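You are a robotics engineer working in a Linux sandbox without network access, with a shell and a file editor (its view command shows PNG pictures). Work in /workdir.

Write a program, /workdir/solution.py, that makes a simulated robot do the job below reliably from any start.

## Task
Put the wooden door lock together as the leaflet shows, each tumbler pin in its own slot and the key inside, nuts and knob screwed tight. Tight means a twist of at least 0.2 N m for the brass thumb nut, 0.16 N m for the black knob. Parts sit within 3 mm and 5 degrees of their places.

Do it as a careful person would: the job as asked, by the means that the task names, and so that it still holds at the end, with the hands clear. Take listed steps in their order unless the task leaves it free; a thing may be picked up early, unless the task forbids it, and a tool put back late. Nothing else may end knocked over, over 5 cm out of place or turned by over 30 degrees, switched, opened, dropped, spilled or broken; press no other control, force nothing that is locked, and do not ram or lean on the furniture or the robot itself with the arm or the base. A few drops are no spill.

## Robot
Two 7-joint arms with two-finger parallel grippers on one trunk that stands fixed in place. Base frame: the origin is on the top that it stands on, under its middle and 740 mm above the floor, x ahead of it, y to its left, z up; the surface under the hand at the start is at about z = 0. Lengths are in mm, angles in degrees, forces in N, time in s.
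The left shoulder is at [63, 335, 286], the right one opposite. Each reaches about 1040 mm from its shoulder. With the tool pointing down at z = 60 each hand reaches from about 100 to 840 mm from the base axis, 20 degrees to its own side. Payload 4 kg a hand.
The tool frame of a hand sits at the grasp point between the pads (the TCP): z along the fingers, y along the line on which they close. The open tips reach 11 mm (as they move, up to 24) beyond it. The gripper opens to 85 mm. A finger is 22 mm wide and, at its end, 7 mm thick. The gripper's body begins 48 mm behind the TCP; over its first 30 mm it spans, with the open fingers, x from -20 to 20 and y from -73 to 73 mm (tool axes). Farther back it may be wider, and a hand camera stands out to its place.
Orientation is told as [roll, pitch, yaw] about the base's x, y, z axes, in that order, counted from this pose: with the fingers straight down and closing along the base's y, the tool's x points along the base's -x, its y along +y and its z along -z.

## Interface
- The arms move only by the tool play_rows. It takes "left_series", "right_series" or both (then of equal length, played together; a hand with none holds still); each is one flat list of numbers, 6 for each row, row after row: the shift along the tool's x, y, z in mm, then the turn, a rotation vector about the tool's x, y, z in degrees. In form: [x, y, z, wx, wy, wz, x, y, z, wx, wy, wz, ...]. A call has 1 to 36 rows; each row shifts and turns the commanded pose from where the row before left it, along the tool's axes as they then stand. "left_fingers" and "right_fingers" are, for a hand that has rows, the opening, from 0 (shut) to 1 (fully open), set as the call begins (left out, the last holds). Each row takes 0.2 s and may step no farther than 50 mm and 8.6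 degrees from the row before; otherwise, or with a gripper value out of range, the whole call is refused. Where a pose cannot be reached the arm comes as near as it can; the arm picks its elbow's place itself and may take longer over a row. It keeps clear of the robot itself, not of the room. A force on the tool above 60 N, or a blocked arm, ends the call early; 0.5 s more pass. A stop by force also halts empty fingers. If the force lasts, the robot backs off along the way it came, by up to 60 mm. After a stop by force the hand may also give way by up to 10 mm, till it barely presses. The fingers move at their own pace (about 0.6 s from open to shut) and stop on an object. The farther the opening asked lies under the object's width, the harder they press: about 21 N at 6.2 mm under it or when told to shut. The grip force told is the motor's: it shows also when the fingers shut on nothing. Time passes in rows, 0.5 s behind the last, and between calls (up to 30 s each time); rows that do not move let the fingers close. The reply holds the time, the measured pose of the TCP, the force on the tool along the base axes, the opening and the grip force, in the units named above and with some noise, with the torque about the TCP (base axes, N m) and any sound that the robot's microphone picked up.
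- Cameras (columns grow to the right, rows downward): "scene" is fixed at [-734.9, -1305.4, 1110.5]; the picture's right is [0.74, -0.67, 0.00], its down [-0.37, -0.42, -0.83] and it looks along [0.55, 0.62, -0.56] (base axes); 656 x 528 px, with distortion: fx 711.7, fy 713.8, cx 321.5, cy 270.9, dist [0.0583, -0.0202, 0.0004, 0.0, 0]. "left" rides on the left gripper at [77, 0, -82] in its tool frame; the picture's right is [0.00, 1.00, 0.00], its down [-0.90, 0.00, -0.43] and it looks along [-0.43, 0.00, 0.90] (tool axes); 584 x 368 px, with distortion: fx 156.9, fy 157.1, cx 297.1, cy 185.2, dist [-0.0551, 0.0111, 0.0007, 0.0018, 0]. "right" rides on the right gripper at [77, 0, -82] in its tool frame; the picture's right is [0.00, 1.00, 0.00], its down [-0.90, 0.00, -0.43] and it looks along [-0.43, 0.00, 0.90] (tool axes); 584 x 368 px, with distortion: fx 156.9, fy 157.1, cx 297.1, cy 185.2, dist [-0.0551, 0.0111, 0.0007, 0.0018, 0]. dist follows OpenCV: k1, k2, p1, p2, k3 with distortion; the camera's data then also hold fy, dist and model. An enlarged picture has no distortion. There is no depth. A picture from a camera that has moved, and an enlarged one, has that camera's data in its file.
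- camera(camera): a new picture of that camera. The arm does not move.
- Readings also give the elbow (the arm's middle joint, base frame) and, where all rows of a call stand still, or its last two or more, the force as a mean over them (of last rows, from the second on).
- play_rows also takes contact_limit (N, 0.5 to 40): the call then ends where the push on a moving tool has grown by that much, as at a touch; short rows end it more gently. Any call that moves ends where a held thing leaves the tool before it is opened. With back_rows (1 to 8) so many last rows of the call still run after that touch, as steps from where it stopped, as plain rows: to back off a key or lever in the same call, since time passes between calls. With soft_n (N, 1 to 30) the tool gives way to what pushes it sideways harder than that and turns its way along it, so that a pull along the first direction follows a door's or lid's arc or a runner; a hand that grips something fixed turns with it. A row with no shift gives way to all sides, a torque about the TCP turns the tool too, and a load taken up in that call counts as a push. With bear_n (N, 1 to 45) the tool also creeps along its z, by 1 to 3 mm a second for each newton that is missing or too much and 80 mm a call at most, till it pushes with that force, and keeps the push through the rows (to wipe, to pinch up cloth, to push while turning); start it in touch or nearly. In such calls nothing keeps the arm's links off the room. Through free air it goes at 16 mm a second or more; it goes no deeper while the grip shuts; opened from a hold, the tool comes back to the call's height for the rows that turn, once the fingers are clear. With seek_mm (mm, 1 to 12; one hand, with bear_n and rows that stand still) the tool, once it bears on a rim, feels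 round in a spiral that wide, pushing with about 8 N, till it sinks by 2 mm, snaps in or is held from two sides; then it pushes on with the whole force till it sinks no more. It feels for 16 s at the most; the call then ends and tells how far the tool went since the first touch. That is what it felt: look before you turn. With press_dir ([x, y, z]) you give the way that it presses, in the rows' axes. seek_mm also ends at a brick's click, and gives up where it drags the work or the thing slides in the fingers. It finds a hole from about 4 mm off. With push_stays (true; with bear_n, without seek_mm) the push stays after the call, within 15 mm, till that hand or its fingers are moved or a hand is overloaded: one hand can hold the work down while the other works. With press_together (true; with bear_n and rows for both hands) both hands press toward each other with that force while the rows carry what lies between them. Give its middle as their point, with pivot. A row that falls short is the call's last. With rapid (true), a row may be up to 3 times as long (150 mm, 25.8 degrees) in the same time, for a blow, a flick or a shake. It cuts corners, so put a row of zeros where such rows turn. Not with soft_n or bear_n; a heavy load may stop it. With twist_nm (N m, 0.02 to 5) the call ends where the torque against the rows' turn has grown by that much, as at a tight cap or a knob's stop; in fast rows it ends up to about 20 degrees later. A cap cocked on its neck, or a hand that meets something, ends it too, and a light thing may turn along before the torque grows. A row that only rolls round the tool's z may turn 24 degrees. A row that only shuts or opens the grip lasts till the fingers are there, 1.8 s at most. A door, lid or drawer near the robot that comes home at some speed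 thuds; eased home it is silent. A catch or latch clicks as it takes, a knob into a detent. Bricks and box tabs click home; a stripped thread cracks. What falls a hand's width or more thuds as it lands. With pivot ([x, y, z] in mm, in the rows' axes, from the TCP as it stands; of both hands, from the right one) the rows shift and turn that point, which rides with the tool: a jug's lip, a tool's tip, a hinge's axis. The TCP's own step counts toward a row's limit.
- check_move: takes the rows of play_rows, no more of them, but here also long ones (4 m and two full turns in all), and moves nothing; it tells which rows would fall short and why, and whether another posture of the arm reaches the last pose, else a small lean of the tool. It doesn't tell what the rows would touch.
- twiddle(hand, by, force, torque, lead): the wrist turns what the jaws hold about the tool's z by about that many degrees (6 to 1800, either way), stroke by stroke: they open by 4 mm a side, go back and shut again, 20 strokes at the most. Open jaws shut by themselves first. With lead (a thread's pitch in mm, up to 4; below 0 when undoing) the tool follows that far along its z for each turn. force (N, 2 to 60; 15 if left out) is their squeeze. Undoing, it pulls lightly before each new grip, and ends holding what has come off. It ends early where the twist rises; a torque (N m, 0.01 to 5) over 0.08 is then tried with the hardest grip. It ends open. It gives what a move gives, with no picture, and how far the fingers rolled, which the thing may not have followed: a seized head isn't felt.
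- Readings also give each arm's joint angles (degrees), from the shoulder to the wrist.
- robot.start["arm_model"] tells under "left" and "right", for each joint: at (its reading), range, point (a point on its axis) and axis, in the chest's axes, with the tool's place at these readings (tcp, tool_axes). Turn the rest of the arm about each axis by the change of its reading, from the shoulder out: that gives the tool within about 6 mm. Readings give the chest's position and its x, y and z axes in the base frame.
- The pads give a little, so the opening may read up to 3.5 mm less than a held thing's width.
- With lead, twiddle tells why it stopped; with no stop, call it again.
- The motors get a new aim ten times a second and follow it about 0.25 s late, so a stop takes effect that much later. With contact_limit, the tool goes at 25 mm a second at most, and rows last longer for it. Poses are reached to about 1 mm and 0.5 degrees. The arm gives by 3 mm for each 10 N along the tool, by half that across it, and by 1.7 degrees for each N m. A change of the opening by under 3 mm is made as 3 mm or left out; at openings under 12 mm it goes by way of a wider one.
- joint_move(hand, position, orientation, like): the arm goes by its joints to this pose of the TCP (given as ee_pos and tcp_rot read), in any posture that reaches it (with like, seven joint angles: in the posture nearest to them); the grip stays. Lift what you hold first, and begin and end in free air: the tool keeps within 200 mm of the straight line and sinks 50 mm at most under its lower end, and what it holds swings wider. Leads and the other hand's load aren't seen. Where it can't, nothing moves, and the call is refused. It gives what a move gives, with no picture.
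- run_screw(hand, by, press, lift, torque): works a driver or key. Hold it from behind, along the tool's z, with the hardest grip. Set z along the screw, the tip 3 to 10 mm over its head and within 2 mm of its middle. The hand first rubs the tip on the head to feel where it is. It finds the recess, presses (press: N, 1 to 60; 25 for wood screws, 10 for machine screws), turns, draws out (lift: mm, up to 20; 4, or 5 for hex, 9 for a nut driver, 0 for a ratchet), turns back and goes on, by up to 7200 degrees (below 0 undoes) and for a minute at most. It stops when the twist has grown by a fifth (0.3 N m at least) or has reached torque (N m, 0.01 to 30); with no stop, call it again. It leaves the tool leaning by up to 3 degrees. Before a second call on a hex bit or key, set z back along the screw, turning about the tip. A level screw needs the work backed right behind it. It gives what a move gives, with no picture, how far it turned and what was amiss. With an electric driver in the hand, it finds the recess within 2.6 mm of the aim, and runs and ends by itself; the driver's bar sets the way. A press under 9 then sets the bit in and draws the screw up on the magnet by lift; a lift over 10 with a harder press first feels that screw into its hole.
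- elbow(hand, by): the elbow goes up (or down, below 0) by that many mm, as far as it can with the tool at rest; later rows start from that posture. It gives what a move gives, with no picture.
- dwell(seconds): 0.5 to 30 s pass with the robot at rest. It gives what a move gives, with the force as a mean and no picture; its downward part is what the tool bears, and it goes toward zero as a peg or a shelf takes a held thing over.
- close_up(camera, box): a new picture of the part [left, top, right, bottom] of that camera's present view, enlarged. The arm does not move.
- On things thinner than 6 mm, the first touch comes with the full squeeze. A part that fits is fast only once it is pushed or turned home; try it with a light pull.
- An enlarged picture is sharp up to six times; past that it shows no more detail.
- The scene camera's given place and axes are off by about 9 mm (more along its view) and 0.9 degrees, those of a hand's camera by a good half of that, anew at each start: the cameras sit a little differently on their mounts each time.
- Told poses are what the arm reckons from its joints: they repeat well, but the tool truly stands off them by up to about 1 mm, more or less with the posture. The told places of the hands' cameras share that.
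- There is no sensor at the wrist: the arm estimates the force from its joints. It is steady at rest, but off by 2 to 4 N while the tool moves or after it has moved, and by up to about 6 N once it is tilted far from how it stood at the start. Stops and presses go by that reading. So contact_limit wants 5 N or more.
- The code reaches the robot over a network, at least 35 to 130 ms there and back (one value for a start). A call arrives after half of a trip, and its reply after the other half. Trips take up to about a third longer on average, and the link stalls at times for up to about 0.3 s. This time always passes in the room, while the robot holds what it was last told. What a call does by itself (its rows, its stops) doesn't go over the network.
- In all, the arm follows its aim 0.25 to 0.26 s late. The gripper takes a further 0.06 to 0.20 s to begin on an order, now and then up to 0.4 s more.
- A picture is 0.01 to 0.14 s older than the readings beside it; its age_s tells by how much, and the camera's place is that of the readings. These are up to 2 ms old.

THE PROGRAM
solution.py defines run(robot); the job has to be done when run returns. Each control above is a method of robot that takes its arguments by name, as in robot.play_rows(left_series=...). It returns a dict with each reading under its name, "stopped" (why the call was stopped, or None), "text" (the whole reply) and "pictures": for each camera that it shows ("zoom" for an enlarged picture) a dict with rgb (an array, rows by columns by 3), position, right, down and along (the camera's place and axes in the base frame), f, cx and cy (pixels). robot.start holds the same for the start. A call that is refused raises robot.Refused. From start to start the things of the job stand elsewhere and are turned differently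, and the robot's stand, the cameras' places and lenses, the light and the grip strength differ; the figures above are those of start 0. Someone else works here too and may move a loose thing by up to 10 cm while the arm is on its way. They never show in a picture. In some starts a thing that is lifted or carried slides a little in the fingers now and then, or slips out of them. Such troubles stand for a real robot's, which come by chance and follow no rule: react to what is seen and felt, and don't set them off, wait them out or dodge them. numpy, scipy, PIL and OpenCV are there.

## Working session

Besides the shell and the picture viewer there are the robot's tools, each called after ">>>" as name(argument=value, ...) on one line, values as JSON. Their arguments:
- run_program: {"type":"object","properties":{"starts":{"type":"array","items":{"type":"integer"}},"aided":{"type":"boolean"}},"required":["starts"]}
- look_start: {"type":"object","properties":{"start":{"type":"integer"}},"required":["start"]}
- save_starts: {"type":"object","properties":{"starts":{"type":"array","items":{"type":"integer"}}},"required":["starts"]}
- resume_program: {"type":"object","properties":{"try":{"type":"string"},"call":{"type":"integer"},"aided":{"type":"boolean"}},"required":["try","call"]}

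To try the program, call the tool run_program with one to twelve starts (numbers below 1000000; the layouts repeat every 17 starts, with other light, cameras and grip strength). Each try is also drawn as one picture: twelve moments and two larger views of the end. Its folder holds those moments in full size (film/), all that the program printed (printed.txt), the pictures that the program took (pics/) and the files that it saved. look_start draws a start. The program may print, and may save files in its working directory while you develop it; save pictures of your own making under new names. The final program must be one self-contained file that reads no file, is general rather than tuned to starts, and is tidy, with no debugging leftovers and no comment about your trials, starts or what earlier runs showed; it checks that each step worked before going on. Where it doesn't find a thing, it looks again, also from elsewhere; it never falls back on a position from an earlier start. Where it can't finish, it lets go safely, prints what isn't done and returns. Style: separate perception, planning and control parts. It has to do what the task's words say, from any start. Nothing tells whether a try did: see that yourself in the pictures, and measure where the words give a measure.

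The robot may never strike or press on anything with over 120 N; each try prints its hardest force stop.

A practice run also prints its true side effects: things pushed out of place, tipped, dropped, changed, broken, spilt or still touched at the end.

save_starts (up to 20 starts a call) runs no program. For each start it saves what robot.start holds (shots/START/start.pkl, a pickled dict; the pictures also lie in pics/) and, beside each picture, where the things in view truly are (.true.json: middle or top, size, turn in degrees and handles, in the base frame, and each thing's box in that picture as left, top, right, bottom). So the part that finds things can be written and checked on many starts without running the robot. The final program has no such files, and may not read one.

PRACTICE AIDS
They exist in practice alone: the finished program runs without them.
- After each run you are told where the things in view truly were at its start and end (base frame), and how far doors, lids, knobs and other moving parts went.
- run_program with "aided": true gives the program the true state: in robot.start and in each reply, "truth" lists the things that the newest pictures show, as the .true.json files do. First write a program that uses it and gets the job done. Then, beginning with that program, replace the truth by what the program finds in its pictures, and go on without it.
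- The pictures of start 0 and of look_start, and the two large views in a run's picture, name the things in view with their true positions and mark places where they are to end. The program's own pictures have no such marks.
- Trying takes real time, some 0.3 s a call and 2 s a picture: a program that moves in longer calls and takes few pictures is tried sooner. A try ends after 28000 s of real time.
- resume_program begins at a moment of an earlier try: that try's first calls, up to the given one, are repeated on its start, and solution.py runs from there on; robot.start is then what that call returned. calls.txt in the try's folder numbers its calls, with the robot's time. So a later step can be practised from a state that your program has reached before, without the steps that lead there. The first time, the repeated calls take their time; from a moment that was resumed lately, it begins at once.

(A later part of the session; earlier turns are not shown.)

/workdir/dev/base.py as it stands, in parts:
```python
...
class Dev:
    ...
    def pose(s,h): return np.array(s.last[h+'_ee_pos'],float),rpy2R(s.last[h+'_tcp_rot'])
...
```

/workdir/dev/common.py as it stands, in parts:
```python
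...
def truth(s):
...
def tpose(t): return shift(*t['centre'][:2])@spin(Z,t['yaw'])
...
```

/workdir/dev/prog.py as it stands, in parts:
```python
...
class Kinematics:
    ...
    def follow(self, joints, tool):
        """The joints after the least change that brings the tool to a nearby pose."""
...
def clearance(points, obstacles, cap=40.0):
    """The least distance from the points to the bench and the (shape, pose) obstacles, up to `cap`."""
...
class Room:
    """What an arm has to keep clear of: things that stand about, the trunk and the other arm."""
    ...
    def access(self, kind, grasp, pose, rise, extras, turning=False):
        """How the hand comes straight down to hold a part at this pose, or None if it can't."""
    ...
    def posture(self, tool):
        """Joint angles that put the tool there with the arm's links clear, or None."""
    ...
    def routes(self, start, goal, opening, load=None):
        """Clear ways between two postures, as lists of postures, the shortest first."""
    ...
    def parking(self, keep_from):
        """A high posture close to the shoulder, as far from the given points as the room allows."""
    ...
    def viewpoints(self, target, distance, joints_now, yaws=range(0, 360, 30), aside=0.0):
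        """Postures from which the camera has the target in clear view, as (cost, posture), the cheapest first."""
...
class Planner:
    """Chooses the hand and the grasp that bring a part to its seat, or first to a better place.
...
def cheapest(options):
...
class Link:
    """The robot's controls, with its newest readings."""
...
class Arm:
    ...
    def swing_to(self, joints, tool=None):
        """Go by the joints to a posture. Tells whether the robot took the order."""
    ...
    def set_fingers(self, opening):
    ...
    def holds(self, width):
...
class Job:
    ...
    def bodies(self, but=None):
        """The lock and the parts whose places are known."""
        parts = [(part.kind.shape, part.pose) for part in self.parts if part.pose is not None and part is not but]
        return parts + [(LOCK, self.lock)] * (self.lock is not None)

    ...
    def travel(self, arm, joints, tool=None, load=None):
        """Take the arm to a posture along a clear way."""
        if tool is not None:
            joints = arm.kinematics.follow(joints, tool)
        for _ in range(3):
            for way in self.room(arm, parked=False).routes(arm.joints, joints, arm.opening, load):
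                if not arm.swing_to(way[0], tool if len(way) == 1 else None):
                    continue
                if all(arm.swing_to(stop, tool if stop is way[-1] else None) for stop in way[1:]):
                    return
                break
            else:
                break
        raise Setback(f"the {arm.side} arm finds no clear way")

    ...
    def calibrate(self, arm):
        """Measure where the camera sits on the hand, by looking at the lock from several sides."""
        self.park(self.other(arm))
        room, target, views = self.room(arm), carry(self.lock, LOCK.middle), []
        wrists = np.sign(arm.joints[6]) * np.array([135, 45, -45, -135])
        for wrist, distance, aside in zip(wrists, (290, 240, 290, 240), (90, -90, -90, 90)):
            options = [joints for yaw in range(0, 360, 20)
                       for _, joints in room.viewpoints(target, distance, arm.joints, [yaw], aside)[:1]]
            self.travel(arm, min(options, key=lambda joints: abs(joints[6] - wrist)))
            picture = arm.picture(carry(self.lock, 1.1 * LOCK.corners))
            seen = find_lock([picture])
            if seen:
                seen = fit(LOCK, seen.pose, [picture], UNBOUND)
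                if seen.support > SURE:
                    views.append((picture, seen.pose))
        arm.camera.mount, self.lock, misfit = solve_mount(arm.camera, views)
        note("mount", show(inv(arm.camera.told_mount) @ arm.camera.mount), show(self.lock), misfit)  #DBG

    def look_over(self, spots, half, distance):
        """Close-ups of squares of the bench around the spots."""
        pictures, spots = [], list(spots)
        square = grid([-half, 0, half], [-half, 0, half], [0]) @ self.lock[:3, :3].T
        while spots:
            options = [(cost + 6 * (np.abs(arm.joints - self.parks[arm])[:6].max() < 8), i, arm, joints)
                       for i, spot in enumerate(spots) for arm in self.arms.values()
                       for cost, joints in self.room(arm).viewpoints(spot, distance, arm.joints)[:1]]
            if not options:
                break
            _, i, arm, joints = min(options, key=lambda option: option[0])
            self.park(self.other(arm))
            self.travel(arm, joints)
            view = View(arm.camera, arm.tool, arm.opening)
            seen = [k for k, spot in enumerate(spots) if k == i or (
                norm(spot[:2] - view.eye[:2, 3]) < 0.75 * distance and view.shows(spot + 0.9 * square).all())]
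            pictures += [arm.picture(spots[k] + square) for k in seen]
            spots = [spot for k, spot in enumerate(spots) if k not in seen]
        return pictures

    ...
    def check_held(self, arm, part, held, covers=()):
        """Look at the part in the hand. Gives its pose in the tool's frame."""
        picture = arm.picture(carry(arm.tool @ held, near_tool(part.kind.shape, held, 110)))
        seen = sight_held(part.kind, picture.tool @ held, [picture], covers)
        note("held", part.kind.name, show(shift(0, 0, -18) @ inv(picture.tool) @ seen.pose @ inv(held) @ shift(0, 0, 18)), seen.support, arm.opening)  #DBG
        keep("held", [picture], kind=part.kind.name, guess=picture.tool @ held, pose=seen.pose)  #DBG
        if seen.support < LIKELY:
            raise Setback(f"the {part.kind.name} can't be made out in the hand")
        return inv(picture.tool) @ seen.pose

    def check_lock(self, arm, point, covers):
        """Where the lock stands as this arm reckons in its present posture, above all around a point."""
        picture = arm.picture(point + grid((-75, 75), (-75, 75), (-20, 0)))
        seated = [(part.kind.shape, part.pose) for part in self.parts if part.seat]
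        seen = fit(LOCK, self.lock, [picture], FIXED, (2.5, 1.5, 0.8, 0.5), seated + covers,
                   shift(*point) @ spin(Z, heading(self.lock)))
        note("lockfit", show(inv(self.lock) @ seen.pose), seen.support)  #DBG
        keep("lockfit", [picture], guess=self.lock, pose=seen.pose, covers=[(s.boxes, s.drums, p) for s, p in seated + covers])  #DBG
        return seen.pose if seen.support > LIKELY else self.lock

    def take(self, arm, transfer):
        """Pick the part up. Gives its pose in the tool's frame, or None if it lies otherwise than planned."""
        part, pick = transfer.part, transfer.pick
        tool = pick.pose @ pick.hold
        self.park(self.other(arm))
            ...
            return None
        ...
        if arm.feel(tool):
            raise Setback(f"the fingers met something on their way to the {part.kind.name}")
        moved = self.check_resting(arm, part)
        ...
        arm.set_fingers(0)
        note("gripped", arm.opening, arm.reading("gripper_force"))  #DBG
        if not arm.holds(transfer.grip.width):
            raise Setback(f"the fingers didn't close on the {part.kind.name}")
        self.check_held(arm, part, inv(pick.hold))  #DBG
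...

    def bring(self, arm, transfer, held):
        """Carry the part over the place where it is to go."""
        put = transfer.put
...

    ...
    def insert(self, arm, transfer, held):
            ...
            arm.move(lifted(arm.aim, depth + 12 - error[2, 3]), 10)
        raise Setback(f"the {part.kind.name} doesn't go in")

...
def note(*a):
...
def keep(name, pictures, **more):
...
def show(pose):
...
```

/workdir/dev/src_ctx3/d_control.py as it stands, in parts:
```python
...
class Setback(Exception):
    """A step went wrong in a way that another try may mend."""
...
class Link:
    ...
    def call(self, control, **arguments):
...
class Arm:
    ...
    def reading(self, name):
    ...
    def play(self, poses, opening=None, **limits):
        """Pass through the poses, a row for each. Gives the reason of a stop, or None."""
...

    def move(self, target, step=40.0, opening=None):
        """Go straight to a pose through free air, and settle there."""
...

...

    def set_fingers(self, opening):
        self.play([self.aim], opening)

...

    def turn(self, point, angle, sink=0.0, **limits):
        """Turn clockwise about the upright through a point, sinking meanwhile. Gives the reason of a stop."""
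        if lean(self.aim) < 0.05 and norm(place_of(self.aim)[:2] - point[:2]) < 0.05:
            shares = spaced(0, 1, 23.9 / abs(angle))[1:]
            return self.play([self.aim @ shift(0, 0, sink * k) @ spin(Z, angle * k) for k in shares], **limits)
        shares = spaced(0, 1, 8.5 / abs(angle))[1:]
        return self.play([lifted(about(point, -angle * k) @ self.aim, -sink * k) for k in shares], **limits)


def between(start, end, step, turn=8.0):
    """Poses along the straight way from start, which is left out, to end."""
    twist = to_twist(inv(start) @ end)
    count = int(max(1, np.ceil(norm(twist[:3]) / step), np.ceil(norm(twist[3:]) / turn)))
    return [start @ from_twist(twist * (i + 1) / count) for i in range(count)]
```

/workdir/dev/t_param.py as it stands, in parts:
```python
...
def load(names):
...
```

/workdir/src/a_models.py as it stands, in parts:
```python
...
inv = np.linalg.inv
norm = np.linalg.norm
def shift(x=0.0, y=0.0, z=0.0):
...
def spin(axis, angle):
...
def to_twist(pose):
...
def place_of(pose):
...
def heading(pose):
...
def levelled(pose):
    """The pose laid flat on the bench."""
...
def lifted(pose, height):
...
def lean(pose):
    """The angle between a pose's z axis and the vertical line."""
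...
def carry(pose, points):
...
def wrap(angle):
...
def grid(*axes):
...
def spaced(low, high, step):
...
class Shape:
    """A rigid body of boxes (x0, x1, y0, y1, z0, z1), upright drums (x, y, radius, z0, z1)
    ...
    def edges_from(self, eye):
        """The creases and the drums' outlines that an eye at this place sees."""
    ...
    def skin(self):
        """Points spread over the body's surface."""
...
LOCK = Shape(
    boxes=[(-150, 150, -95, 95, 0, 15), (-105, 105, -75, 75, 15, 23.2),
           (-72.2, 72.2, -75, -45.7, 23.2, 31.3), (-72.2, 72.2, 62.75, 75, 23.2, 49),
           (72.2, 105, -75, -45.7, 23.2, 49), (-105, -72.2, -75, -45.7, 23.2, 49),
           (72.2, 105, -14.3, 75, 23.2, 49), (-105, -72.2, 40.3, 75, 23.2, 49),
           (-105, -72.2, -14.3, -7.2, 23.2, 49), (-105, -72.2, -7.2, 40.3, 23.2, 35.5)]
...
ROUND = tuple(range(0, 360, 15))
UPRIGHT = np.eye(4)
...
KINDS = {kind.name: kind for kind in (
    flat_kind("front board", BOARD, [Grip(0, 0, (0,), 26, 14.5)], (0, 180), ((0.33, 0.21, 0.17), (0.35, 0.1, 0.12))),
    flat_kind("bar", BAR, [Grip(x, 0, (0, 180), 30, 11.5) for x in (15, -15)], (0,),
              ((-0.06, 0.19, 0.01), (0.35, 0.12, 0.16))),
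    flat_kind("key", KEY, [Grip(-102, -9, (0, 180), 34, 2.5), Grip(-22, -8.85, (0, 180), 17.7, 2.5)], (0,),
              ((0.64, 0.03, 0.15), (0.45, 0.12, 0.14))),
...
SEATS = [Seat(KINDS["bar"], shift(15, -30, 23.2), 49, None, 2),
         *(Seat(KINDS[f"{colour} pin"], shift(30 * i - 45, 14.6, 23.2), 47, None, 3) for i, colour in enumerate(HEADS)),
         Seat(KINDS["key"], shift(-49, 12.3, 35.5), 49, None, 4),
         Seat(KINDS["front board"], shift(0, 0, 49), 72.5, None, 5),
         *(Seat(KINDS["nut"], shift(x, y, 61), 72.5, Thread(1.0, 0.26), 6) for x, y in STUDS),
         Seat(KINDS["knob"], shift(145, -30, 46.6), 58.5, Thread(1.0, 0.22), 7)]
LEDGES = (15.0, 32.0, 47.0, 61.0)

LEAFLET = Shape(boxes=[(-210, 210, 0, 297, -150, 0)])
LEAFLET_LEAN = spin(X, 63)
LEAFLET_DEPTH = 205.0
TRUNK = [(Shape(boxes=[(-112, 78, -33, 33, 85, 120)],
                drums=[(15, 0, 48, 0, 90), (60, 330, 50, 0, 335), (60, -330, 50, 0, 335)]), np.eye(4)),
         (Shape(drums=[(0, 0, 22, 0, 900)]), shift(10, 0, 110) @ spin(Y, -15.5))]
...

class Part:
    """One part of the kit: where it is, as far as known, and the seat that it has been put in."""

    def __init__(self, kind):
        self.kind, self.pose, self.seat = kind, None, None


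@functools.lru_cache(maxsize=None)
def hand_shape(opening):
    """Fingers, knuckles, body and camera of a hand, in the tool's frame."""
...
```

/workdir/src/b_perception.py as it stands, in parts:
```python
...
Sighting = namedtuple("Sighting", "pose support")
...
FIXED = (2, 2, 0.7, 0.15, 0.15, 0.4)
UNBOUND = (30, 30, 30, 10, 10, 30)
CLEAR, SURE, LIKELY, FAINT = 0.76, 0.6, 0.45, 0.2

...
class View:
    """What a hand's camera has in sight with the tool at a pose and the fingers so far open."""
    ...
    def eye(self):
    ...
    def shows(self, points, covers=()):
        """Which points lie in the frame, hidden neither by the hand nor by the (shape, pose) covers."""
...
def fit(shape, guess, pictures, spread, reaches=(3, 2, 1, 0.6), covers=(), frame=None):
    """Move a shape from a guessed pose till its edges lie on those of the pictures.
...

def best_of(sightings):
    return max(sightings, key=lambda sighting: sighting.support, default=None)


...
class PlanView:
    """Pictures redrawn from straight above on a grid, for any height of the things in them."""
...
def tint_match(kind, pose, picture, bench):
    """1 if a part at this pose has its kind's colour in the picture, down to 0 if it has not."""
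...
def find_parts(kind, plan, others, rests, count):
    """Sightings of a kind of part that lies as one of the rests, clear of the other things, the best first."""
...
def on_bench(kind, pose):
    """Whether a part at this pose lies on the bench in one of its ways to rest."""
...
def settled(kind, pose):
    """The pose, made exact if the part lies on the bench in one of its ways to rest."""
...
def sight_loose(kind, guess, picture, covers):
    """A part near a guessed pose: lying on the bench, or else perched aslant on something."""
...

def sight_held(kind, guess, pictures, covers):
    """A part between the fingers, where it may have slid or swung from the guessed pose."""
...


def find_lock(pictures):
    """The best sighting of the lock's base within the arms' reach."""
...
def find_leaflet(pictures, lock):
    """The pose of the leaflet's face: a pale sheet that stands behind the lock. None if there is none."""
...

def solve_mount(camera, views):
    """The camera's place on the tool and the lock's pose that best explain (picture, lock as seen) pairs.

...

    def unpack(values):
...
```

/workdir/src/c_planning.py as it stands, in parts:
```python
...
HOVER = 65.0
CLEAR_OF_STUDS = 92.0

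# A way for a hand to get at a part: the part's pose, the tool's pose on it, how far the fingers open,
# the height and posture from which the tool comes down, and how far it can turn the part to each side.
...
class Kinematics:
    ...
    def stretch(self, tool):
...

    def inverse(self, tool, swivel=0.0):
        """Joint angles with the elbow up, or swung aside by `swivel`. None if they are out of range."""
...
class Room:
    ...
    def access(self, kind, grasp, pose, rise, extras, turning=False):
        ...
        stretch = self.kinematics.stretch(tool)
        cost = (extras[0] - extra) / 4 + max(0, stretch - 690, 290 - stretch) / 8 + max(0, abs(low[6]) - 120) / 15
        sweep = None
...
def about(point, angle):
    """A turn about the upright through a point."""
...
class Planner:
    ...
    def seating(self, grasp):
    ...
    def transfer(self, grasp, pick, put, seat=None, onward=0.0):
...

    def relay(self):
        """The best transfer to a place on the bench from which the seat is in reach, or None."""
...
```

```bash
cd /workdir; python - <<'E'
s=open('src/d_control.py').read()
a=s.index("    def move(self, target"); b=s.index("    def set_fingers")
s=s[:a]+'''    def move(self, target, step=40.0):
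        """Go straight to a pose through free air, and settle there. An arm stretched far is given time."""
        for _ in range(4):
            stopped = self.play(between(self.aim, target, step) + [target])
            if not stopped:
                return
            if "blocked" not in stopped or self.kinematics.stretch(self.tool) < FAR_STRETCH:
                break
        raise Setback(f"the {self.side} arm was stopped: {stopped}")

    def home_in(self, target):
        """Like move, but by the readings, should the commanded pose have been lost track of."""
        self.move(target)
        if norm(place_of(self.tool) - place_of(target)) > 1.3:
            note("  home_in", show(inv(target) @ self.tool))  #DBG
            self.aim = self.tool
            self.move(target)

    def feel(self, target, step=5.0, force=6.0):
        """Go slowly towards a pose. Tells whether something was in the way."""
        stopped = self.play(between(self.aim, target, step) + [target], contact_limit=force)
        if stopped and "left the tool" in stopped:
            raise Setback(f"the {self.side} hand has lost what it held")
        return bool(stopped)

    def seek(self, width=3.0, force=8.0):
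        """Bear down on a rim and feel round till what is held sinks in."""
        reply = self.link.call("play_rows", **{f"{self.side}_series": [0.0] * 12}, bear_n=force, seek_mm=width,
                               press_dir=(-self.aim[2, :3]).tolist())
        note("  seek", reply["stopped"], show(shift(*place_of(self.tool) - place_of(self.aim))), self.reading("wrist_force"), [l for l in reply["text"].split("\\n") if ":" not in l[:22] or "seek" in l][:3])  #DBG
        self.aim = self.tool

'''+s[b:]
a=s.index("    def turn(self"); b=s.index("def between(")
s=s[:a]+'''    def turn(self, point, angle, sink=0.0, **limits):
        """Turn clockwise about the upright through a point, sinking meanwhile.

        Gives how far the tool turned, and the reason of a stop or None."""
        start = self.aim
        if lean(start) < 0.05 and norm(place_of(start)[:2] - point[:2]) < 0.05:
            shares = spaced(0, 1, 23.9 / abs(angle))[1:]
            stopped = self.play([start @ shift(0, 0, sink * k) @ spin(Z, angle * k) for k in shares], **limits)
        else:
            shares = spaced(0, 1, 8.5 / abs(angle))[1:]
            stopped = self.play([lifted(about(point, -angle * k) @ start, -sink * k) for k in shares], **limits)
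        return angle / 2 + wrap(heading(start @ inv(self.tool)) - angle / 2), stopped


'''+s[b:]
open('src/d_control.py','w').write(s)
s=open('src/c_planning.py').read()
s=s.replace("CLEAR_OF_STUDS = 92.0\n","CLEAR_OF_STUDS = 92.0\nFAR_STRETCH = 685.0\n")
s=s.replace("max(0, stretch - 690, 290 - stretch)","max(0, stretch - FAR_STRETCH, 290 - stretch)")
s=s.replace('''    def inverse(self, tool, swivel=0.0):''','''    def drawn_in(self, tool):
        """The pose, shifted towards the shoulder as far as is needed to ease a stretched arm."""
        way = (self.shoulder - carry(tool, -self.HAND * Z)) * (1, 1, 0)
        return shift(*way / norm(way) * max(0.0, self.stretch(tool) - FAR_STRETCH)) @ tool

    def inverse(self, tool, swivel=0.0):''')
s=s.replace('''    def relay(self):''','''    def resumed(self):
        """The best way to get at a part that is on its thread already, or None."""
        height = max(0.0, self.part.pose[2, 3] - self.goal[2, 3])
        for grasp in self.grasps:
            put = self.seating(grasp)
            if put:
                return self.transfer(grasp, put._replace(pose=lifted(put.pose, height), rise=put.rise - height), put, self.seat)
        return None

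    def relay(self):''')
open('src/c_planning.py','w').write(s)
s=open('src/a_models.py').read()
a=s.index("class Part:"); b=s.index("@functools.lru_cache(maxsize=None)\ndef hand_shape")
s=s[:a]+'''class Part:
    """One part of the kit: its pose if that is known, the seat that it is in, and the one it is threaded on."""

    def __init__(self, kind):
        self.kind = kind
        self.pose = self.seat = self.threaded = None


'''+s[b:]
open('src/a_models.py','w').write(s)
s=open('src/b_perception.py').read()
s=s.replace('''def sight_held(''','''def sight_seated(seat, goal, picture, covers):
    """A part in its seat, whose pose is `goal`, or on its way down the thread."""
    best = fit(seat.kind.shape, goal, [picture], FIXED, (3, 2, 1, 0.6), covers)
    for height in (0, 3, 6) if seat.thread else ():
        seen = fit(seat.kind.shape, lifted(goal, height), [picture], THREADED, (3, 2, 1, 0.6), covers)
        best = seen if height == 0 or seen.support > best.support + 0.05 else best
    return best


def sight_held(''')
s=s.replace("UNBOUND = (30, 30, 30, 10, 10, 30)\n","THREADED = (0.7, 0.7, 3, 0.2, 0.2, 0.2)\nUNBOUND = (30, 30, 30, 10, 10, 30)\n")
s=s.replace('''def best_of(sightings):
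    return max(sightings, key=lambda sighting: sighting.support, default=None)''','''def best_of(sightings):
    return max(filter(None, sightings), key=lambda sighting: sighting.support, default=Sighting(None, 0.0))''')
open('src/b_perception.py','w').write(s)
E
./build.sh; cd dev; cat > t_leaf.py <<'E'
from common import *
SHEET=Shape(boxes=[(-210,210,0,297,-1.5,0)],step=6.)
for f in sorted(glob.glob('/workdir/runs/01[4-9]_*/k/001_stock.pkl')):
    st=int(f.split('start')[1].split('/')[0]); d=pickle.load(open(f,'rb')); P=[unpack(p) for p in d['pictures']]
    t=min([t for t in truth(st) if t['name']=='lock leaflet'],key=lambda t:norm(np.array(t['centre'][:2])-d['lock'][:2,3]))
    T=tpose(t)@shift(0,-96.5,0)
    base=lambda p: inv(T)@p@inv(LEAFLET_LEAN)
    s=fit(SHEET,d['leaflet'],P,(30,30,2,1,.3,10),(14,8,4,2,1),frame=d['leaflet']@inv(LEAFLET_LEAN))
    print(st,show(base(d['leaflet'])),show(base(s.pose)),round(s.support,2))
E
python t_leaf.py
```

```text
0 [0.08 -2.26 0.00 | -0.00 0.00 -0.82] [-0.36 -0.67 -3.67 | -1.47 -0.06 -0.39] 0.93
1 [3.27 0.49 0.00 | -0.00 -0.00 1.39] [0.55 1.73 1.96 | -1.62 -0.27 0.28] 0.81
9 [2.03 -4.63 0.00 | -0.00 -0.00 0.74] [0.83 1.84 3.46 | -0.39 0.11 0.16] 0.76
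0 [0.07 -2.23 0.00 | -0.00 0.00 -0.81] [-0.46 -0.60 -4.27 | -1.24 -0.11 -0.44] 0.91
1 [3.26 0.48 0.00 | -0.00 -0.00 1.40] [0.58 1.05 3.93 | -1.99 -0.17 0.22] 0.82
12 [-4.20 -1.31 0.00 | -0.00 -0.00 0.75] [-2.35 0.41 1.03 | -2.41 0.49 0.62] 0.64
3 [-9.28 -2.11 0.00 | -0.00 0.00 -1.07] [-0.35 1.39 2.30 | 0.15 -0.02 -0.09] 0.8
7 [0.50 -0.60 0.00 | -0.00 -0.00 -0.89] [0.65 -0.36 3.70 | -2.62 -0.23 -0.52] 0.93
9 [1.90 -4.68 0.00 | -0.00 -0.00 0.74] [0.81 1.37 5.00 | -0.82 0.12 0.12] 0.82
```

```bash
cd /workdir; python - <<'E'
s=open('src/a_models.py').read()
s=s.replace('''LEAFLET = Shape(boxes=[(-210, 210, 0, 297, -150, 0)])
LEAFLET_LEAN = spin(X, 63)
''','''SHEET = Shape(boxes=[(-210, 210, 2, 297, -1.5, 0)], step=6.0)
LEAFLET = Shape(boxes=[(-212, 212, 0, 299, -150, 1)])
LEAFLET_LEAN = spin(X, 62)
''')
open('src/a_models.py','w').write(s)
s=open('src/b_perception.py').read()
s=s.replace('''def solve_mount(''','''def sight_leaflet(guess, pictures):
    """The leaflet's face more exactly, near a guessed pose."""
    seen = fit(SHEET, guess, pictures, (30, 30, 2, 1, 0.3, 10), (14, 8, 4, 2, 1), frame=guess @ inv(LEAFLET_LEAN))
    return levelled(seen.pose) @ LEAFLET_LEAN if seen.support > LIKELY else guess


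def solve_mount(''')
s=s.replace('''def sight_seated(''','''def in_seat(error):
    """Whether a part that is this far from its seat counts as being in it."""
    return norm(place_of(error)) < 2.6 and norm(to_twist(error)[3:]) < 3.5


def seat_error(kind, pose, goal):
    """A part's pose in its seat's frame, with the turn taken out that leaves it looking the same."""
    error = inv(goal) @ pose
    turns = [-heading(error)] if kind.turns == ROUND else kind.turns
    return max((error @ spin(Z, turn) for turn in turns), key=np.trace)


def surroundings(shape, pose, margin=12.0):
    """The corners of a box round a part."""
    return carry(pose, grid(*zip(shape.low - margin, shape.high + margin)))


def sight_seated(''')
open('src/b_perception.py','w').write(s)
E
cat > src/e_job.py <<'E'


# ======================================================================================
# The job
# ======================================================================================

class Workshop:
    """What is known of the bench, and how the arms get about in it."""

    def __init__(self, robot):
        self.link = Link(robot)
        _LINK[:] = [self.link]  #DBG
        self.arms = {side: Arm(self.link, side) for side in ("left", "right")}
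        self.parts = [Part(seat.kind) for kind in KINDS.values() for seat in SEATS if seat.kind is kind]
        self.lock = self.leaflet = None
        self.parks, self.bench = {}, []

    def other(self, arm):
        return next(other for other in self.arms.values() if other is not arm)

    def bodies(self, but=None):
        """The lock and the parts whose places are known."""
        parts = [(part.kind.shape, part.pose) for part in self.parts if part.pose is not None and part is not but]
        return [(LOCK, self.lock)] + parts

    def fixtures(self):
        """The leaflet and the wall behind it."""
        if self.leaflet is None:
            return []
        wall = carry(inv(self.lock), place_of(self.leaflet))[1] + LEAFLET_DEPTH
        return [(LEAFLET, self.leaflet), (Shape(boxes=[(-3e3, 3e3, wall, 3e3, 0, 3e3)]), self.lock)]

    def covers(self, but=None):
        """All that may hide something from a camera."""
        return self.bodies(but) + self.fixtures() + TRUNK

    def room(self, arm, but=None, parked=True):
        """An arm's room, with the other arm parked, or else as it stands."""
        other = self.other(arm)
        body = other.kinematics.body(self.parks[other] if parked else other.joints)
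        return Room(arm.kinematics, self.bodies(but) + self.fixtures(), body)

    def note_place(self, part, pose):
        part.pose = settled(part.kind, pose)
        if on_bench(part.kind, part.pose):
            self.bench.append(carry(part.pose, part.kind.shape.corners)[:, :2])

    def put_in(self, part, seat):
        part.pose, part.seat = self.lock @ seat.pose, seat

    def free_places(self, part, rest):
        """Poses on bare bench where a part could be set down as in `rest`, those near the lock first."""
        bench = Delaunay(np.concatenate(self.bench + [carry(self.lock, LOCK.corners)[:, :2]]))
        spots = carry(self.lock, sorted(grid(np.arange(-520, 421, 40), np.arange(-210, 271, 40), [0]), key=norm))
        yaws = [0] if part.kind.turns == ROUND and lean(rest) < 25 else range(0, 360, 45)
        things, places = self.covers(part), []
        for spot, yaw in itertools.product(spots[bench.find_simplex(spots[:, :2]) >= 0], yaws):
            pose = shift(*spot) @ spin(Z, heading(self.lock) + yaw) @ rest
            points = carry(pose, part.kind.shape.skin)
            if (bench.find_simplex(points[:, :2]) >= 0).all() and clearance(points, things, floor=-np.inf) >= 40:
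                places.append(pose)
        return places

    def travel(self, arm, joints, tool=None, load=None):
        """Take the arm to a posture along a clear way. `tool` is the exact pose to end in."""
        if tool is not None:
            joints = arm.kinematics.follow(joints, tool)
        for _ in range(3):
            for way in self.room(arm, parked=False).routes(arm.joints, joints, arm.opening, load):
                stops = [(stop, None) for stop in way[:-1]] + [(way[-1], tool)]
                reached = len(list(itertools.takewhile(lambda stop: arm.swing_to(*stop), stops)))
                if reached == len(stops):
                    return
                if reached:
                    break
        raise Setback(f"the {arm.side} arm finds no clear way")

    def is_parked(self, arm):
        return np.abs(arm.joints - self.parks[arm])[:6].max() < 8

    def park(self, arm):
        if not self.is_parked(arm):
            self.travel(arm, np.r_[self.parks[arm][:6], np.clip(arm.joints[6], -100, 100)])

    def send(self, arm, joints, tool=None):
        """Get the other arm out of the way, and this one to a posture."""
        self.park(self.other(arm))
        self.travel(arm, joints, tool)


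class Scout:
    """Takes the cameras about to find the lock and its parts."""

    SURVEYS = ((0, 0, 0), (-110, -70, 0), (110, 70, 0))

    def __init__(self, shop):
        self.shop = shop

    def get_bearings(self):
        """Find the lock and the leaflet roughly, and choose where each arm is out of the way."""
        shop = self.shop
        for _ in range(4):
            pictures = [arm.picture() for arm in shop.arms.values()]
            rough = [find_lock([picture]) for picture in pictures]
            seen = best_of(find_lock([arm.picture(surroundings(LOCK, seen.pose, 40))])
                           for arm, seen in zip(shop.arms.values(), rough) if seen.support)
            note("lock", seen.support and show(seen.pose), seen.support)  #DBG
            if seen.support > LIKELY:
                shop.lock = levelled(seen.pose)
                shop.leaflet = find_leaflet(pictures, shop.lock)
            if shop.leaflet is not None:
                break
            for arm in shop.arms.values():
                arm.move(lifted(arm.aim @ spin(Z, -np.sign(arm.joints[6] * arm.kinematics.sign) * 60), 25))
        if shop.lock is None:
            raise Setback("the lock's base is nowhere to be seen")
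        for arm in shop.arms.values():
            shop.parks[arm] = shop.room(arm, parked=False).parking(carry(shop.lock, LOCK.corners))

    def calibrate(self, arm):
        """Measure where the camera sits on the hand, by looking at the lock from several sides."""
        shop, views = self.shop, []
        wrists = np.sign(arm.joints[6]) * np.array([135, 45, -45, -135, -90, 0, 90])
        for wrist, (distance, aside) in zip(wrists, itertools.cycle(((290, 90), (240, -90), (290, -90), (240, 90)))):
            self.take_stand(carry(shop.lock, LOCK.middle), distance, [arm], wrist, aside)
            picture = arm.picture(surroundings(LOCK, shop.lock))
            seen = find_lock([picture])
            seen = fit(LOCK, seen.pose, [picture], UNBOUND) if seen.support else seen
            note("view", seen.support)  #DBG
            if seen.support > SURE:
                views.append((picture, seen.pose))
            if len(views) == 4:
                break
        if len(views) < 2:
            raise Setback(f"the {arm.side} camera can't make out the lock")
        arm.camera.mount, shop.lock = solve_mount(arm.camera, views)
        note("mount", show(inv(arm.camera.told_mount) @ arm.camera.mount), show(shop.lock))  #DBG

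    def stands(self, target, distance, arms, wrist=None, aside=0.0):
        """Where a camera sees the target from, as (cost, arm, posture); if asked, with the wrist so turned."""
        options, every_yaw = [], range(0, 360, 30)
        for arm, yaws in itertools.product(arms, [every_yaw] if wrist is None else [[yaw] for yaw in every_yaw]):
            for cost, joints in self.shop.room(arm).viewpoints(target, distance, arm.joints, yaws, aside)[:1]:
                cost += 6 * self.shop.is_parked(arm) + (0 if wrist is None else abs(joints[6] - wrist) / 3)
                options.append((cost, arm, joints))
        return options

    def take_stand(self, target, distance, arms=None, wrist=None, aside=0.0):
        """Bring a camera to where it sees the target. Gives its arm."""
        options = self.stands(target, distance, arms or self.shop.arms.values(), wrist, aside)
        if not options:
            raise Setback("no camera gets a view of the place")
        _, arm, joints = min(options, key=lambda option: option[0])
        self.shop.send(arm, joints)
        return arm

    def look_over(self, spots, half, distance):
        """Close-ups of squares of the bench around the spots."""
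        pictures, spots, arms = [], list(spots), self.shop.arms.values()
        square = grid([-half, 0, half], [-half, 0, half], [0]) @ self.shop.lock[:3, :3].T
        while options := [(*option, i) for i, spot in enumerate(spots) for option in self.stands(spot, distance, arms)]:
            _, arm, joints, i = min(options, key=lambda option: option[0])
            self.shop.send(arm, joints)
            view = View(arm.camera, arm.tool, arm.opening)
            seen = [k for k, spot in enumerate(spots) if k == i or (
                norm(spot[:2] - view.eye[:2, 3]) < 0.75 * distance and view.shows(spot + 0.9 * square).all())]
            pictures += [arm.picture(spots[k] + square) for k in seen]
            spots = [spot for k, spot in enumerate(spots) if k not in seen]
        return pictures

    def survey(self, offset=SURVEYS[0], first=False):
        """Look over the whole bench for the parts whose places aren't known. At first they are all upright."""
        shop = self.shop
        pictures = self.look_over(carry(shop.lock, grid([-560, -280, 0, 290], [-110, 180], [0]) + offset), 175, 400)
        if first and shop.leaflet is not None:
            shop.leaflet = sight_leaflet(shop.leaflet, pictures)
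        plan = PlanView(pictures, shop.lock, (-720, -300), (470, 400), 2.0, shop.covers())
        keep("stock", pictures, lock=shop.lock, leaflet=shop.leaflet, low=(-720, -300), high=(470, 400))  #DBG
        for part in shop.parts if first else ():
            seen = best_of(find_parts(part.kind, plan, shop.bodies(), [UPRIGHT], 6))
            note("stock", part.kind.name, seen.support and show(seen.pose), seen.support)  #DBG
            if seen.support > SURE:
                shop.note_place(part, seen.pose)
        for part in [part for part in shop.parts if part.pose is None]:
            leads = find_parts(part.kind, plan, shop.bodies(), part.kind.rests[:1 if first else None], 8)
            for lead in distinct(leads, 60)[:4]:
                if part.pose is None:
                    self.hunt(part, place_of(lead.pose), reach=70, distance=220, views=1)

    def search_view(self, arm, part, place, reach):
        """The best sighting of a part within reach of a place, from where the arm stands."""
        kind, shop = part.kind, self.shop
        half, others = reach + kind.shape.radius, shop.bodies(part)
        centre = shift(*place[:2])
        wide = arm.picture(carry(centre, grid([-half, 0, half], [-half, 0, half], [0, 50])))
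        plan = PlanView([wide], centre, (-half, -half), (half, half), 1.5 if kind.shape.radius < 30 else 2.0, shop.covers(part))
        by_lock = LOCK.distance(carry(inv(shop.lock), [place_of(centre)]))[0] < reach
        rests = kind.rests + [lifted(rest, ledge) for ledge in LEDGES * bool(by_lock) for rest in kind.rests]
        sightings = []
        keep("wide", [wide], kind=kind.name, place=place, reach=reach, others=[(s.boxes, s.drums, p) for s, p in shop.covers(part)])  #DBG
        for lead in distinct(find_parts(kind, plan, others, rests, 3), 4)[:5]:
            picture = arm.picture(surroundings(kind.shape, lead.pose, 20))
            seen = sight_loose(kind, lead.pose, picture, shop.covers(part))
            sightings.append(Sighting(seen.pose, seen.support * tint_match(kind, seen.pose, picture, plan.bench[wide])))
            note("lead", kind.name, show(lead.pose), lead.support, "->", show(seen.pose), seen.support, sightings[-1].support)  #DBG
            keep("lead", [picture], kind=kind.name, guess=lead.pose, pose=seen.pose)  #DBG
            if sightings[-1].support > CLEAR:
                break
        return best_of(sightings)

    def hunt(self, part, place, reach=170, distance=280, views=3):
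        """Look for a part around a place, from one side after another."""
        part.pose, sightings, wrist = None, [], None
        for _ in range(views):
            try:
                arm = self.take_stand(place * (1, 1, 0), distance, wrist=wrist)
            except Setback:
                break
            sightings.append(self.search_view(arm, part, place, reach))
            if sightings[-1].support > CLEAR:
                break
            wrist = wrap(arm.joints[6] + 120)
        seen = best_of(sightings)
        note("HUNT", part.kind.name, seen.support and show(seen.pose), seen.support)  #DBG
        if seen.support > (LIKELY if seen.support and on_bench(part.kind, seen.pose) else SURE):
            self.shop.note_place(part, seen.pose)

    def find(self, seat):
        """The parts that could go in a seat and whose places are known, after as many looks as that takes."""
        def known():
            loose = [part for part in self.shop.parts if part.kind is seat.kind and not part.seat and part.pose is not None]
            return [part for part in loose if part.threaded is seat] or [part for part in loose if not part.threaded]

        for offset in self.SURVEYS:
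            if not known():
                self.survey(offset)
            if not known():
                self.hunt(next(part for part in self.shop.parts if part.kind is seat.kind and part.pose is None),
                          place_of(self.shop.lock), reach=220, distance=330)
        if not known():
            raise Setback(f"the {seat.kind.name} is nowhere to be seen")
        return known()

    def check_resting(self, arm, part):
        """Look at a part that the hand is about to take, and for it if it isn't as it was."""
        shop, known = self.shop, part.pose
        picture = arm.picture(surroundings(part.kind.shape, known))
        seen = sight_loose(part.kind, known, picture, shop.covers(part))
        note("resting", part.kind.name, show(inv(known) @ seen.pose), seen.support)  #DBG
        keep("resting", [picture], kind=part.kind.name, guess=known, pose=seen.pose)  #DBG
        if seen.support < CLEAR:
            other = self.search_view(arm, part, place_of(known), 110)
            seen = other if other.support > seen.support + 0.05 else seen
        if seen.support < (LIKELY + SURE) / 2:
            raise Setback(f"the {part.kind.name} isn't where it was")
        shop.note_place(part, seen.pose)

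    def check_held(self, arm, part, held, covers=()):
        """Look at the part in the hand. Gives its pose in the tool's frame."""
        shape = part.kind.shape
        near = shape.skin[norm(carry(held, shape.skin), axis=1) < 110]
        picture = arm.picture(carry(arm.tool @ held, grid(*zip(near.min(0) - 8, near.max(0) + 8))))
        seen = sight_held(part.kind, picture.tool @ held, [picture], covers)
        note("held", part.kind.name, show(shift(0, 0, -18) @ inv(picture.tool) @ seen.pose @ inv(held) @ shift(0, 0, 18)), seen.support, arm.opening)  #DBG
        keep("held", [picture], kind=part.kind.name, guess=picture.tool @ held, pose=seen.pose)  #DBG
        if seen.support < LIKELY:
            raise Setback(f"the {part.kind.name} can't be made out in the hand")
        return inv(picture.tool) @ seen.pose

    def check_lock(self, arm, point, covers=()):
        """Where the lock stands as this arm reckons in its present posture, above all around a point."""
        shop = self.shop
        covers = [(part.kind.shape, part.pose) for part in shop.parts if part.seat] + list(covers)
        view = View(arm.camera, arm.tool, arm.opening)
        edges = carry(shop.lock, LOCK.edges_from(carry(inv(shop.lock), place_of(view.eye)))[0])
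        edges = edges[view.shows(edges, covers)]
        picture = arm.picture(np.r_[[point], edges[np.argsort(norm(edges - point, axis=1))[:250]]])
        frame = shift(*point) @ spin(Z, heading(shop.lock))
        seen = fit(LOCK, shop.lock, [picture], FIXED, (2.5, 1.5, 0.8, 0.5), covers, frame)
        note("lockfit", show(inv(shop.lock) @ seen.pose), seen.support)  #DBG
        keep("lockfit", [picture], guess=shop.lock, pose=seen.pose, covers=[(s.boxes, s.drums, p) for s, p in covers])  #DBG
        return seen.pose if seen.support > LIKELY else shop.lock

    def check_seated(self, arm, part, lock):
        """Look at a part in its seat. Gives how far it is off, or None if it isn't seen there."""
        goal = lock @ part.seat.pose
        picture = arm.picture(surroundings(part.kind.shape, goal))
        seen = sight_seated(part.seat, goal, picture, self.shop.bodies(part))
        note("CHECK", part.kind.name, show(inv(goal) @ seen.pose), seen.support)  #DBG
        keep("check", [picture], kind=part.kind.name, guess=goal, pose=seen.pose)  #DBG
        return seat_error(part.kind, seen.pose, goal) if seen.support > LIKELY else None

    def review(self):
        """Look over the parts that are in and in sight. Those that are found elsewhere count as loose again."""
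        shop, middle = self.shop, carry(self.shop.lock, (0, 0, 45))
        arm = self.take_stand(middle, 240)
        view, lock, doubtful = View(arm.camera, arm.tool, arm.opening), self.check_lock(arm, middle), []
        for part in [part for part in shop.parts if part.seat]:
            if view.shows(carry(part.pose, part.kind.shape.core + 2 * Z), shop.bodies(part)).mean() > 0.15:
                error = self.check_seated(arm, part, lock)
                doubtful += [part] * (error is None or not in_seat(error))
        for part in doubtful:
            seat, part.seat = part.seat, None
            self.hunt(part, place_of(part.pose), reach=60, distance=230)
            if part.pose is None or in_seat(seat_error(part.kind, part.pose, shop.lock @ seat.pose)):
                shop.put_in(part, seat)


class Handling:
    """One transfer of a part, from the hand's coming to its leaving."""

    def __init__(self, shop, scout, transfer):
        self.shop, self.scout, self.transfer = shop, scout, transfer
        self.arm, self.part, self.seat = shop.arms[transfer.side], transfer.part, transfer.seat
        self.held = None
        self.opening = transfer.pick.opening

    def carry_out(self):
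        if not self.take():
            return
        if self.part.threaded:
            return self.finish(self.shop.lock)
        self.lift()
        self.bring(self.transfer.put)
        if self.seat:
            self.finish(self.insert())
        else:
            self.set_down(self.transfer.put)

    def take(self):
        """Close the fingers on the part. Tells whether it still lay as planned."""
        arm, part, pick = self.arm, self.part, self.transfer.pick
        on_part = inv(part.pose) @ pick.pose @ pick.hold
        planned = part.pose @ on_part
        self.shop.send(arm, pick.posture, lifted(planned, pick.rise))
        arm.set_fingers(pick.opening)
        self.scout.check_resting(arm, part)
        tool = part.pose @ self.unturned(on_part, planned)
        if not alike(tool, planned, 6, 6):
            return False
        arm.move(lifted(tool, min(36, pick.rise)))
        if arm.feel(tool):
            raise Setback(f"the fingers met something on their way to the {part.kind.name}")
        picture = arm.picture(surroundings(part.kind.shape, part.pose))
        seen = sight_loose(part.kind, part.pose, picture, self.shop.covers(part))
        note("below", part.kind.name, show(inv(part.pose) @ seen.pose), seen.support)  #DBG
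        keep("resting", [picture], kind=part.kind.name, guess=part.pose, pose=seen.pose)  #DBG
        if seen.support < LIKELY or not alike(seen.pose, part.pose, 4, 5):
            raise Setback(f"the {part.kind.name} has been moved")
        arm.set_fingers(0)
        note("gripped", arm.opening, arm.reading("gripper_force"))  #DBG
        if not arm.holds(self.transfer.width):
            raise Setback(f"the fingers didn't close on the {part.kind.name}")
        return True

    def unturned(self, on_part, planned):
        """The tool's pose on the part, for the turn of the part that is nearest to the plan."""
        turns = range(0, 360, 2) if self.part.kind.turns == ROUND else self.part.kind.turns
        return max((spin(Z, turn) @ on_part for turn in turns), key=lambda pose: np.trace(
            (inv(planned) @ self.part.pose @ pose)[:3, :3]))

    def lift(self):
        arm, pick = self.arm, self.transfer.pick
        self.held, self.part.pose = inv(pick.hold), None
        arm.move(arm.kinematics.drawn_in(lifted(arm.aim, pick.rise)), 20)
        self.held = self.scout.check_held(arm, self.part, self.held)

    def bring(self, access):
        """Carry the part over the place where it is to go."""
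        hover = lifted(access.pose @ inv(self.held), access.rise)
        self.shop.travel(self.arm, access.posture, hover, carry(self.held, self.part.kind.shape.skin))

    def let_go(self, access):
        arm, self.held, self.opening = self.arm, None, access.opening
        arm.move(lifted(arm.aim, max(0.0, arm.tool[2, 3] - arm.aim[2, 3])))
        arm.set_fingers(access.opening)
        arm.move(lifted(arm.aim, 14), 5)
        arm.move(lifted(arm.aim, access.rise - 14), 20)

    def set_down(self, access):
        arm = self.arm
        self.held = self.scout.check_held(arm, self.part, self.held)
        tool = access.pose @ inv(self.held)
        if arm.feel(lifted(tool, 5)) and arm.tool[2, 3] > tool[2, 3] + 7:
            raise Setback(f"something is in the way of the {self.part.kind.name}")
        arm.feel(lifted(tool, -2), 1.5)
        self.let_go(access)
        bottom = carry(access.pose, self.part.kind.shape.skin)[:, 2].min()
        self.shop.note_place(self.part, lifted(access.pose, -bottom * (bottom < 6)))
        self.scout.check_resting(arm, self.part)

    def insert(self):
        """Lower the held part into its seat, or onto its stud. Gives the lock's pose as this arm reckons."""
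        arm, part, seat, scout = self.arm, self.part, self.seat, self.scout
        local = inv(self.shop.lock) @ self.transfer.put.pose
        depth = seat.rim - local[2, 3]

        def error():
            return inv(lock @ local) @ arm.tool @ self.held

        def is_in():
            return error()[2, 3] < (depth - 2.5 if seat.thread else 1.5) and lean(error()) < 3

        for nudge in ((0, 0), (0, 0), (0.6, 0.6), (-0.6, -0.6), (0.6, -0.6), (-0.6, 0.6)):
            for height in (depth + 4, depth + 3):
                self.held = scout.check_held(arm, part, self.held)
                point = place_of(arm.tool) * (1, 1, 0) + seat.rim * Z
                lock = scout.check_lock(arm, point, [(part.kind.shape, arm.tool @ self.held)])
                tool = lock @ shift(*nudge) @ local @ inv(self.held)
                note("off", show(error()))  #DBG
                arm.move(lifted(tool, height), 15)
            touched = arm.feel(lifted(tool, 4), 2.5) or arm.feel(lifted(tool, -2), 1.5)
            note("down", touched, show(error()), arm.reading("wrist_force"))  #DBG
            if seat.thread and touched and not is_in():
                arm.seek()
            self.held = scout.check_held(arm, part, self.held, self.shop.bodies())
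            note("seated", show(error()))  #DBG
            if is_in():
                return lock
            arm.move(lifted(arm.aim, depth + 12 - error()[2, 3]), 10)
        raise Setback(f"the {part.kind.name} doesn't go in")

    def screw(self, lock):
        """Turn the held part down its stud, stroke by stroke, till it has stood fast three times running.

        Gives how far it was turned."""
        arm, thread, put = self.arm, self.seat.thread, self.transfer.put
        now = arm.tool @ (inv(put.hold) if self.held is None else self.held)
        self.held, self.opening, self.part.threaded = None, put.opening, self.seat
        point = np.r_[now[:2, 3], (lock @ self.seat.pose)[2, 3]]
        (back, forth), height = put.sweep, max(0.0, now[2, 3] - point[2])
        start = about(point, back) @ shift(*point) @ spin(Z, heading(put.pose)) @ put.hold
        stroke, total, stops, limit = forth, 0.0, 0, 360 * (height / thread.pitch + 6)
        while stops < 3 and total < limit:
            turned, stopped = arm.turn(point, stroke, min(thread.pitch * stroke / 360, height), twist_nm=thread.twist)
            total, height = total + turned, max(0.0, height - thread.pitch * turned / 360)
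            stops = (1 + stops * (turned < 50)) * ("torque" in (stopped or ""))
            note("stroke", round(turned), round(total), height, stops)  #DBG
            arm.set_fingers(put.opening)
            if stops < 3:
                arm.turn(point, turned - stroke - (back if stroke == forth and total == turned else 0))
                arm.turn(point, -(back + forth)) if False else None
        return total

    def finish(self, lock):
        """Screw the part tight if it has a thread, let go of it and see that it sits."""
        part, seat = self.part, self.seat
        turned = self.screw(lock) if seat.thread else 0.0
        self.let_go(self.transfer.put)
        self.shop.put_in(part, seat)
        error = self.scout.check_seated(self.arm, part, lock)
        if error is None or not in_seat(error) or (turned > 360 and error[2, 3] > 1.2):
            part.seat = None
            if error is None or not seat.thread:
                raise Setback(f"the {part.kind.name} doesn't sit")
            part.pose = lifted(part.pose, error[2, 3])

    def back_out(self):
        """After a setback: put down what is still held, get the hand clear, and look for the part."""
        arm, part = self.arm, self.part
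        if self.held is not None:
            arm.set_fingers(0)
            if arm.holds(self.transfer.width):
                self.put_back()
        place = place_of(arm.tool if part.pose is None else part.pose)
        arm.set_fingers(max(self.opening, arm.opening))
        arm.move(arm.kinematics.drawn_in(lifted(arm.aim, max(15.0, 125 - arm.aim[2, 3]))), 15)
        arm.set_fingers(85)
        self.scout.hunt(part, place)

    def put_back(self):
        """Set the part down where it came from or, failing that, right where the hand is."""
        arm, pick = self.arm, self.transfer.pick
        try:
            bottom = carry(arm.aim @ self.held, self.part.kind.shape.skin)[:, 2].min()
            arm.move(lifted(arm.aim, np.clip(CLEAR_OF_STUDS - bottom, 1, 60)), 15)
            self.bring(pick)
        except Setback:
            pass
        if arm.holds(self.transfer.width):
            bottom = carry(arm.aim @ self.held, self.part.kind.shape.skin)[:, 2].min()
            arm.feel(lifted(arm.aim, -bottom - 2))
        self.held = None


class Job:
    """The leaflet's steps, one after another."""

    TRIES = 14

    def __init__(self, robot):
        self.shop = Workshop(robot)
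        self.scout = Scout(self.shop)

    def empty_seats(self):
        return [seat for seat in SEATS if not any(part.seat is seat for part in self.shop.parts)]

    def planner(self, part, seat):
        shop = self.shop
        return Planner({side: shop.room(arm, part) for side, arm in shop.arms.items()},
                       {side: arm.joints for side, arm in shop.arms.items()}, part, seat, shop.lock, shop.free_places)

    def plan(self, seat):
        """The next transfer towards filling a seat, or None if a part turns out to be in it."""
        shop = self.shop
        later = [part for part in shop.parts if part.seat and part.seat.step > seat.step and not part.threaded]
        if later and not seat.thread:
            part = max(later, key=lambda part: part.seat.step)
            planners, ways, part.seat = [self.planner(part, part.seat)], [Planner.relay], None
        else:
            parts = self.scout.find(seat)
            for part in parts:
                if not seat.thread and in_seat(seat_error(part.kind, part.pose, shop.lock @ seat.pose)):
                    return shop.put_in(part, seat)
            planners = [self.planner(part, seat) for part in parts]
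            ways = [Planner.resumed] if parts[0].threaded else [Planner.direct, Planner.relay, Planner.righting, Planner.skewed]
        transfer = next(filter(None, (cheapest(map(way, planners)) for way in ways)), None)
        if transfer is None:
            raise Setback(f"no hand gets at the {planners[0].kind.name}")
        return transfer

    def advance(self, seat):
        transfer = self.plan(seat)
        if transfer:
            note("PLAN", transfer.part.kind.name, transfer.side, "relay" * (transfer.seat is None), "tilt", lean(transfer.pick.pose @ transfer.pick.hold), lean(transfer.put.pose @ transfer.put.hold), transfer.cost, transfer.pick.opening, transfer.put.opening, transfer.put.sweep)  #DBG
            handling = Handling(self.shop, self.scout, transfer)
            try:
                handling.carry_out()
            except Setback as setback:
                note("SETBACK", setback, show(handling.arm.tool), handling.arm.opening)  #DBG
                print(f"Trying again: {setback}.")
                handling.back_out()

    def assemble(self):
        self.scout.get_bearings()
        for arm in self.shop.arms.values():
            self.scout.calibrate(arm)
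        self.scout.survey(first=True)
        tries = Counter()
        while seats := self.empty_seats():
            seat = seats[0]
            tries[id(seat)] += 1
            if tries[id(seat)] > self.TRIES:
                raise Setback(f"the {seat.kind.name} won't go in its place")
            self.advance(seat)
            if seat.step in REVIEWED_STEPS and all(other.step > seat.step for other in self.empty_seats()):
                self.scout.review()

    def withdraw(self):
        """Get both hands clear of the work."""
        for arm in self.shop.parks:
            with contextlib.suppress(Setback):
                self.shop.park(arm)


def run(robot):
    job = Job(robot)
    try:
        job.assemble()
        print("The lock is together.")
    except Setback as setback:
        note("FAILED", setback)  #DBG
        print(f"Given up: {setback}. Not in place: {', '.join(seat.kind.name for seat in job.empty_seats())}.")
    job.withdraw()
E
```

```text
(no output)
```

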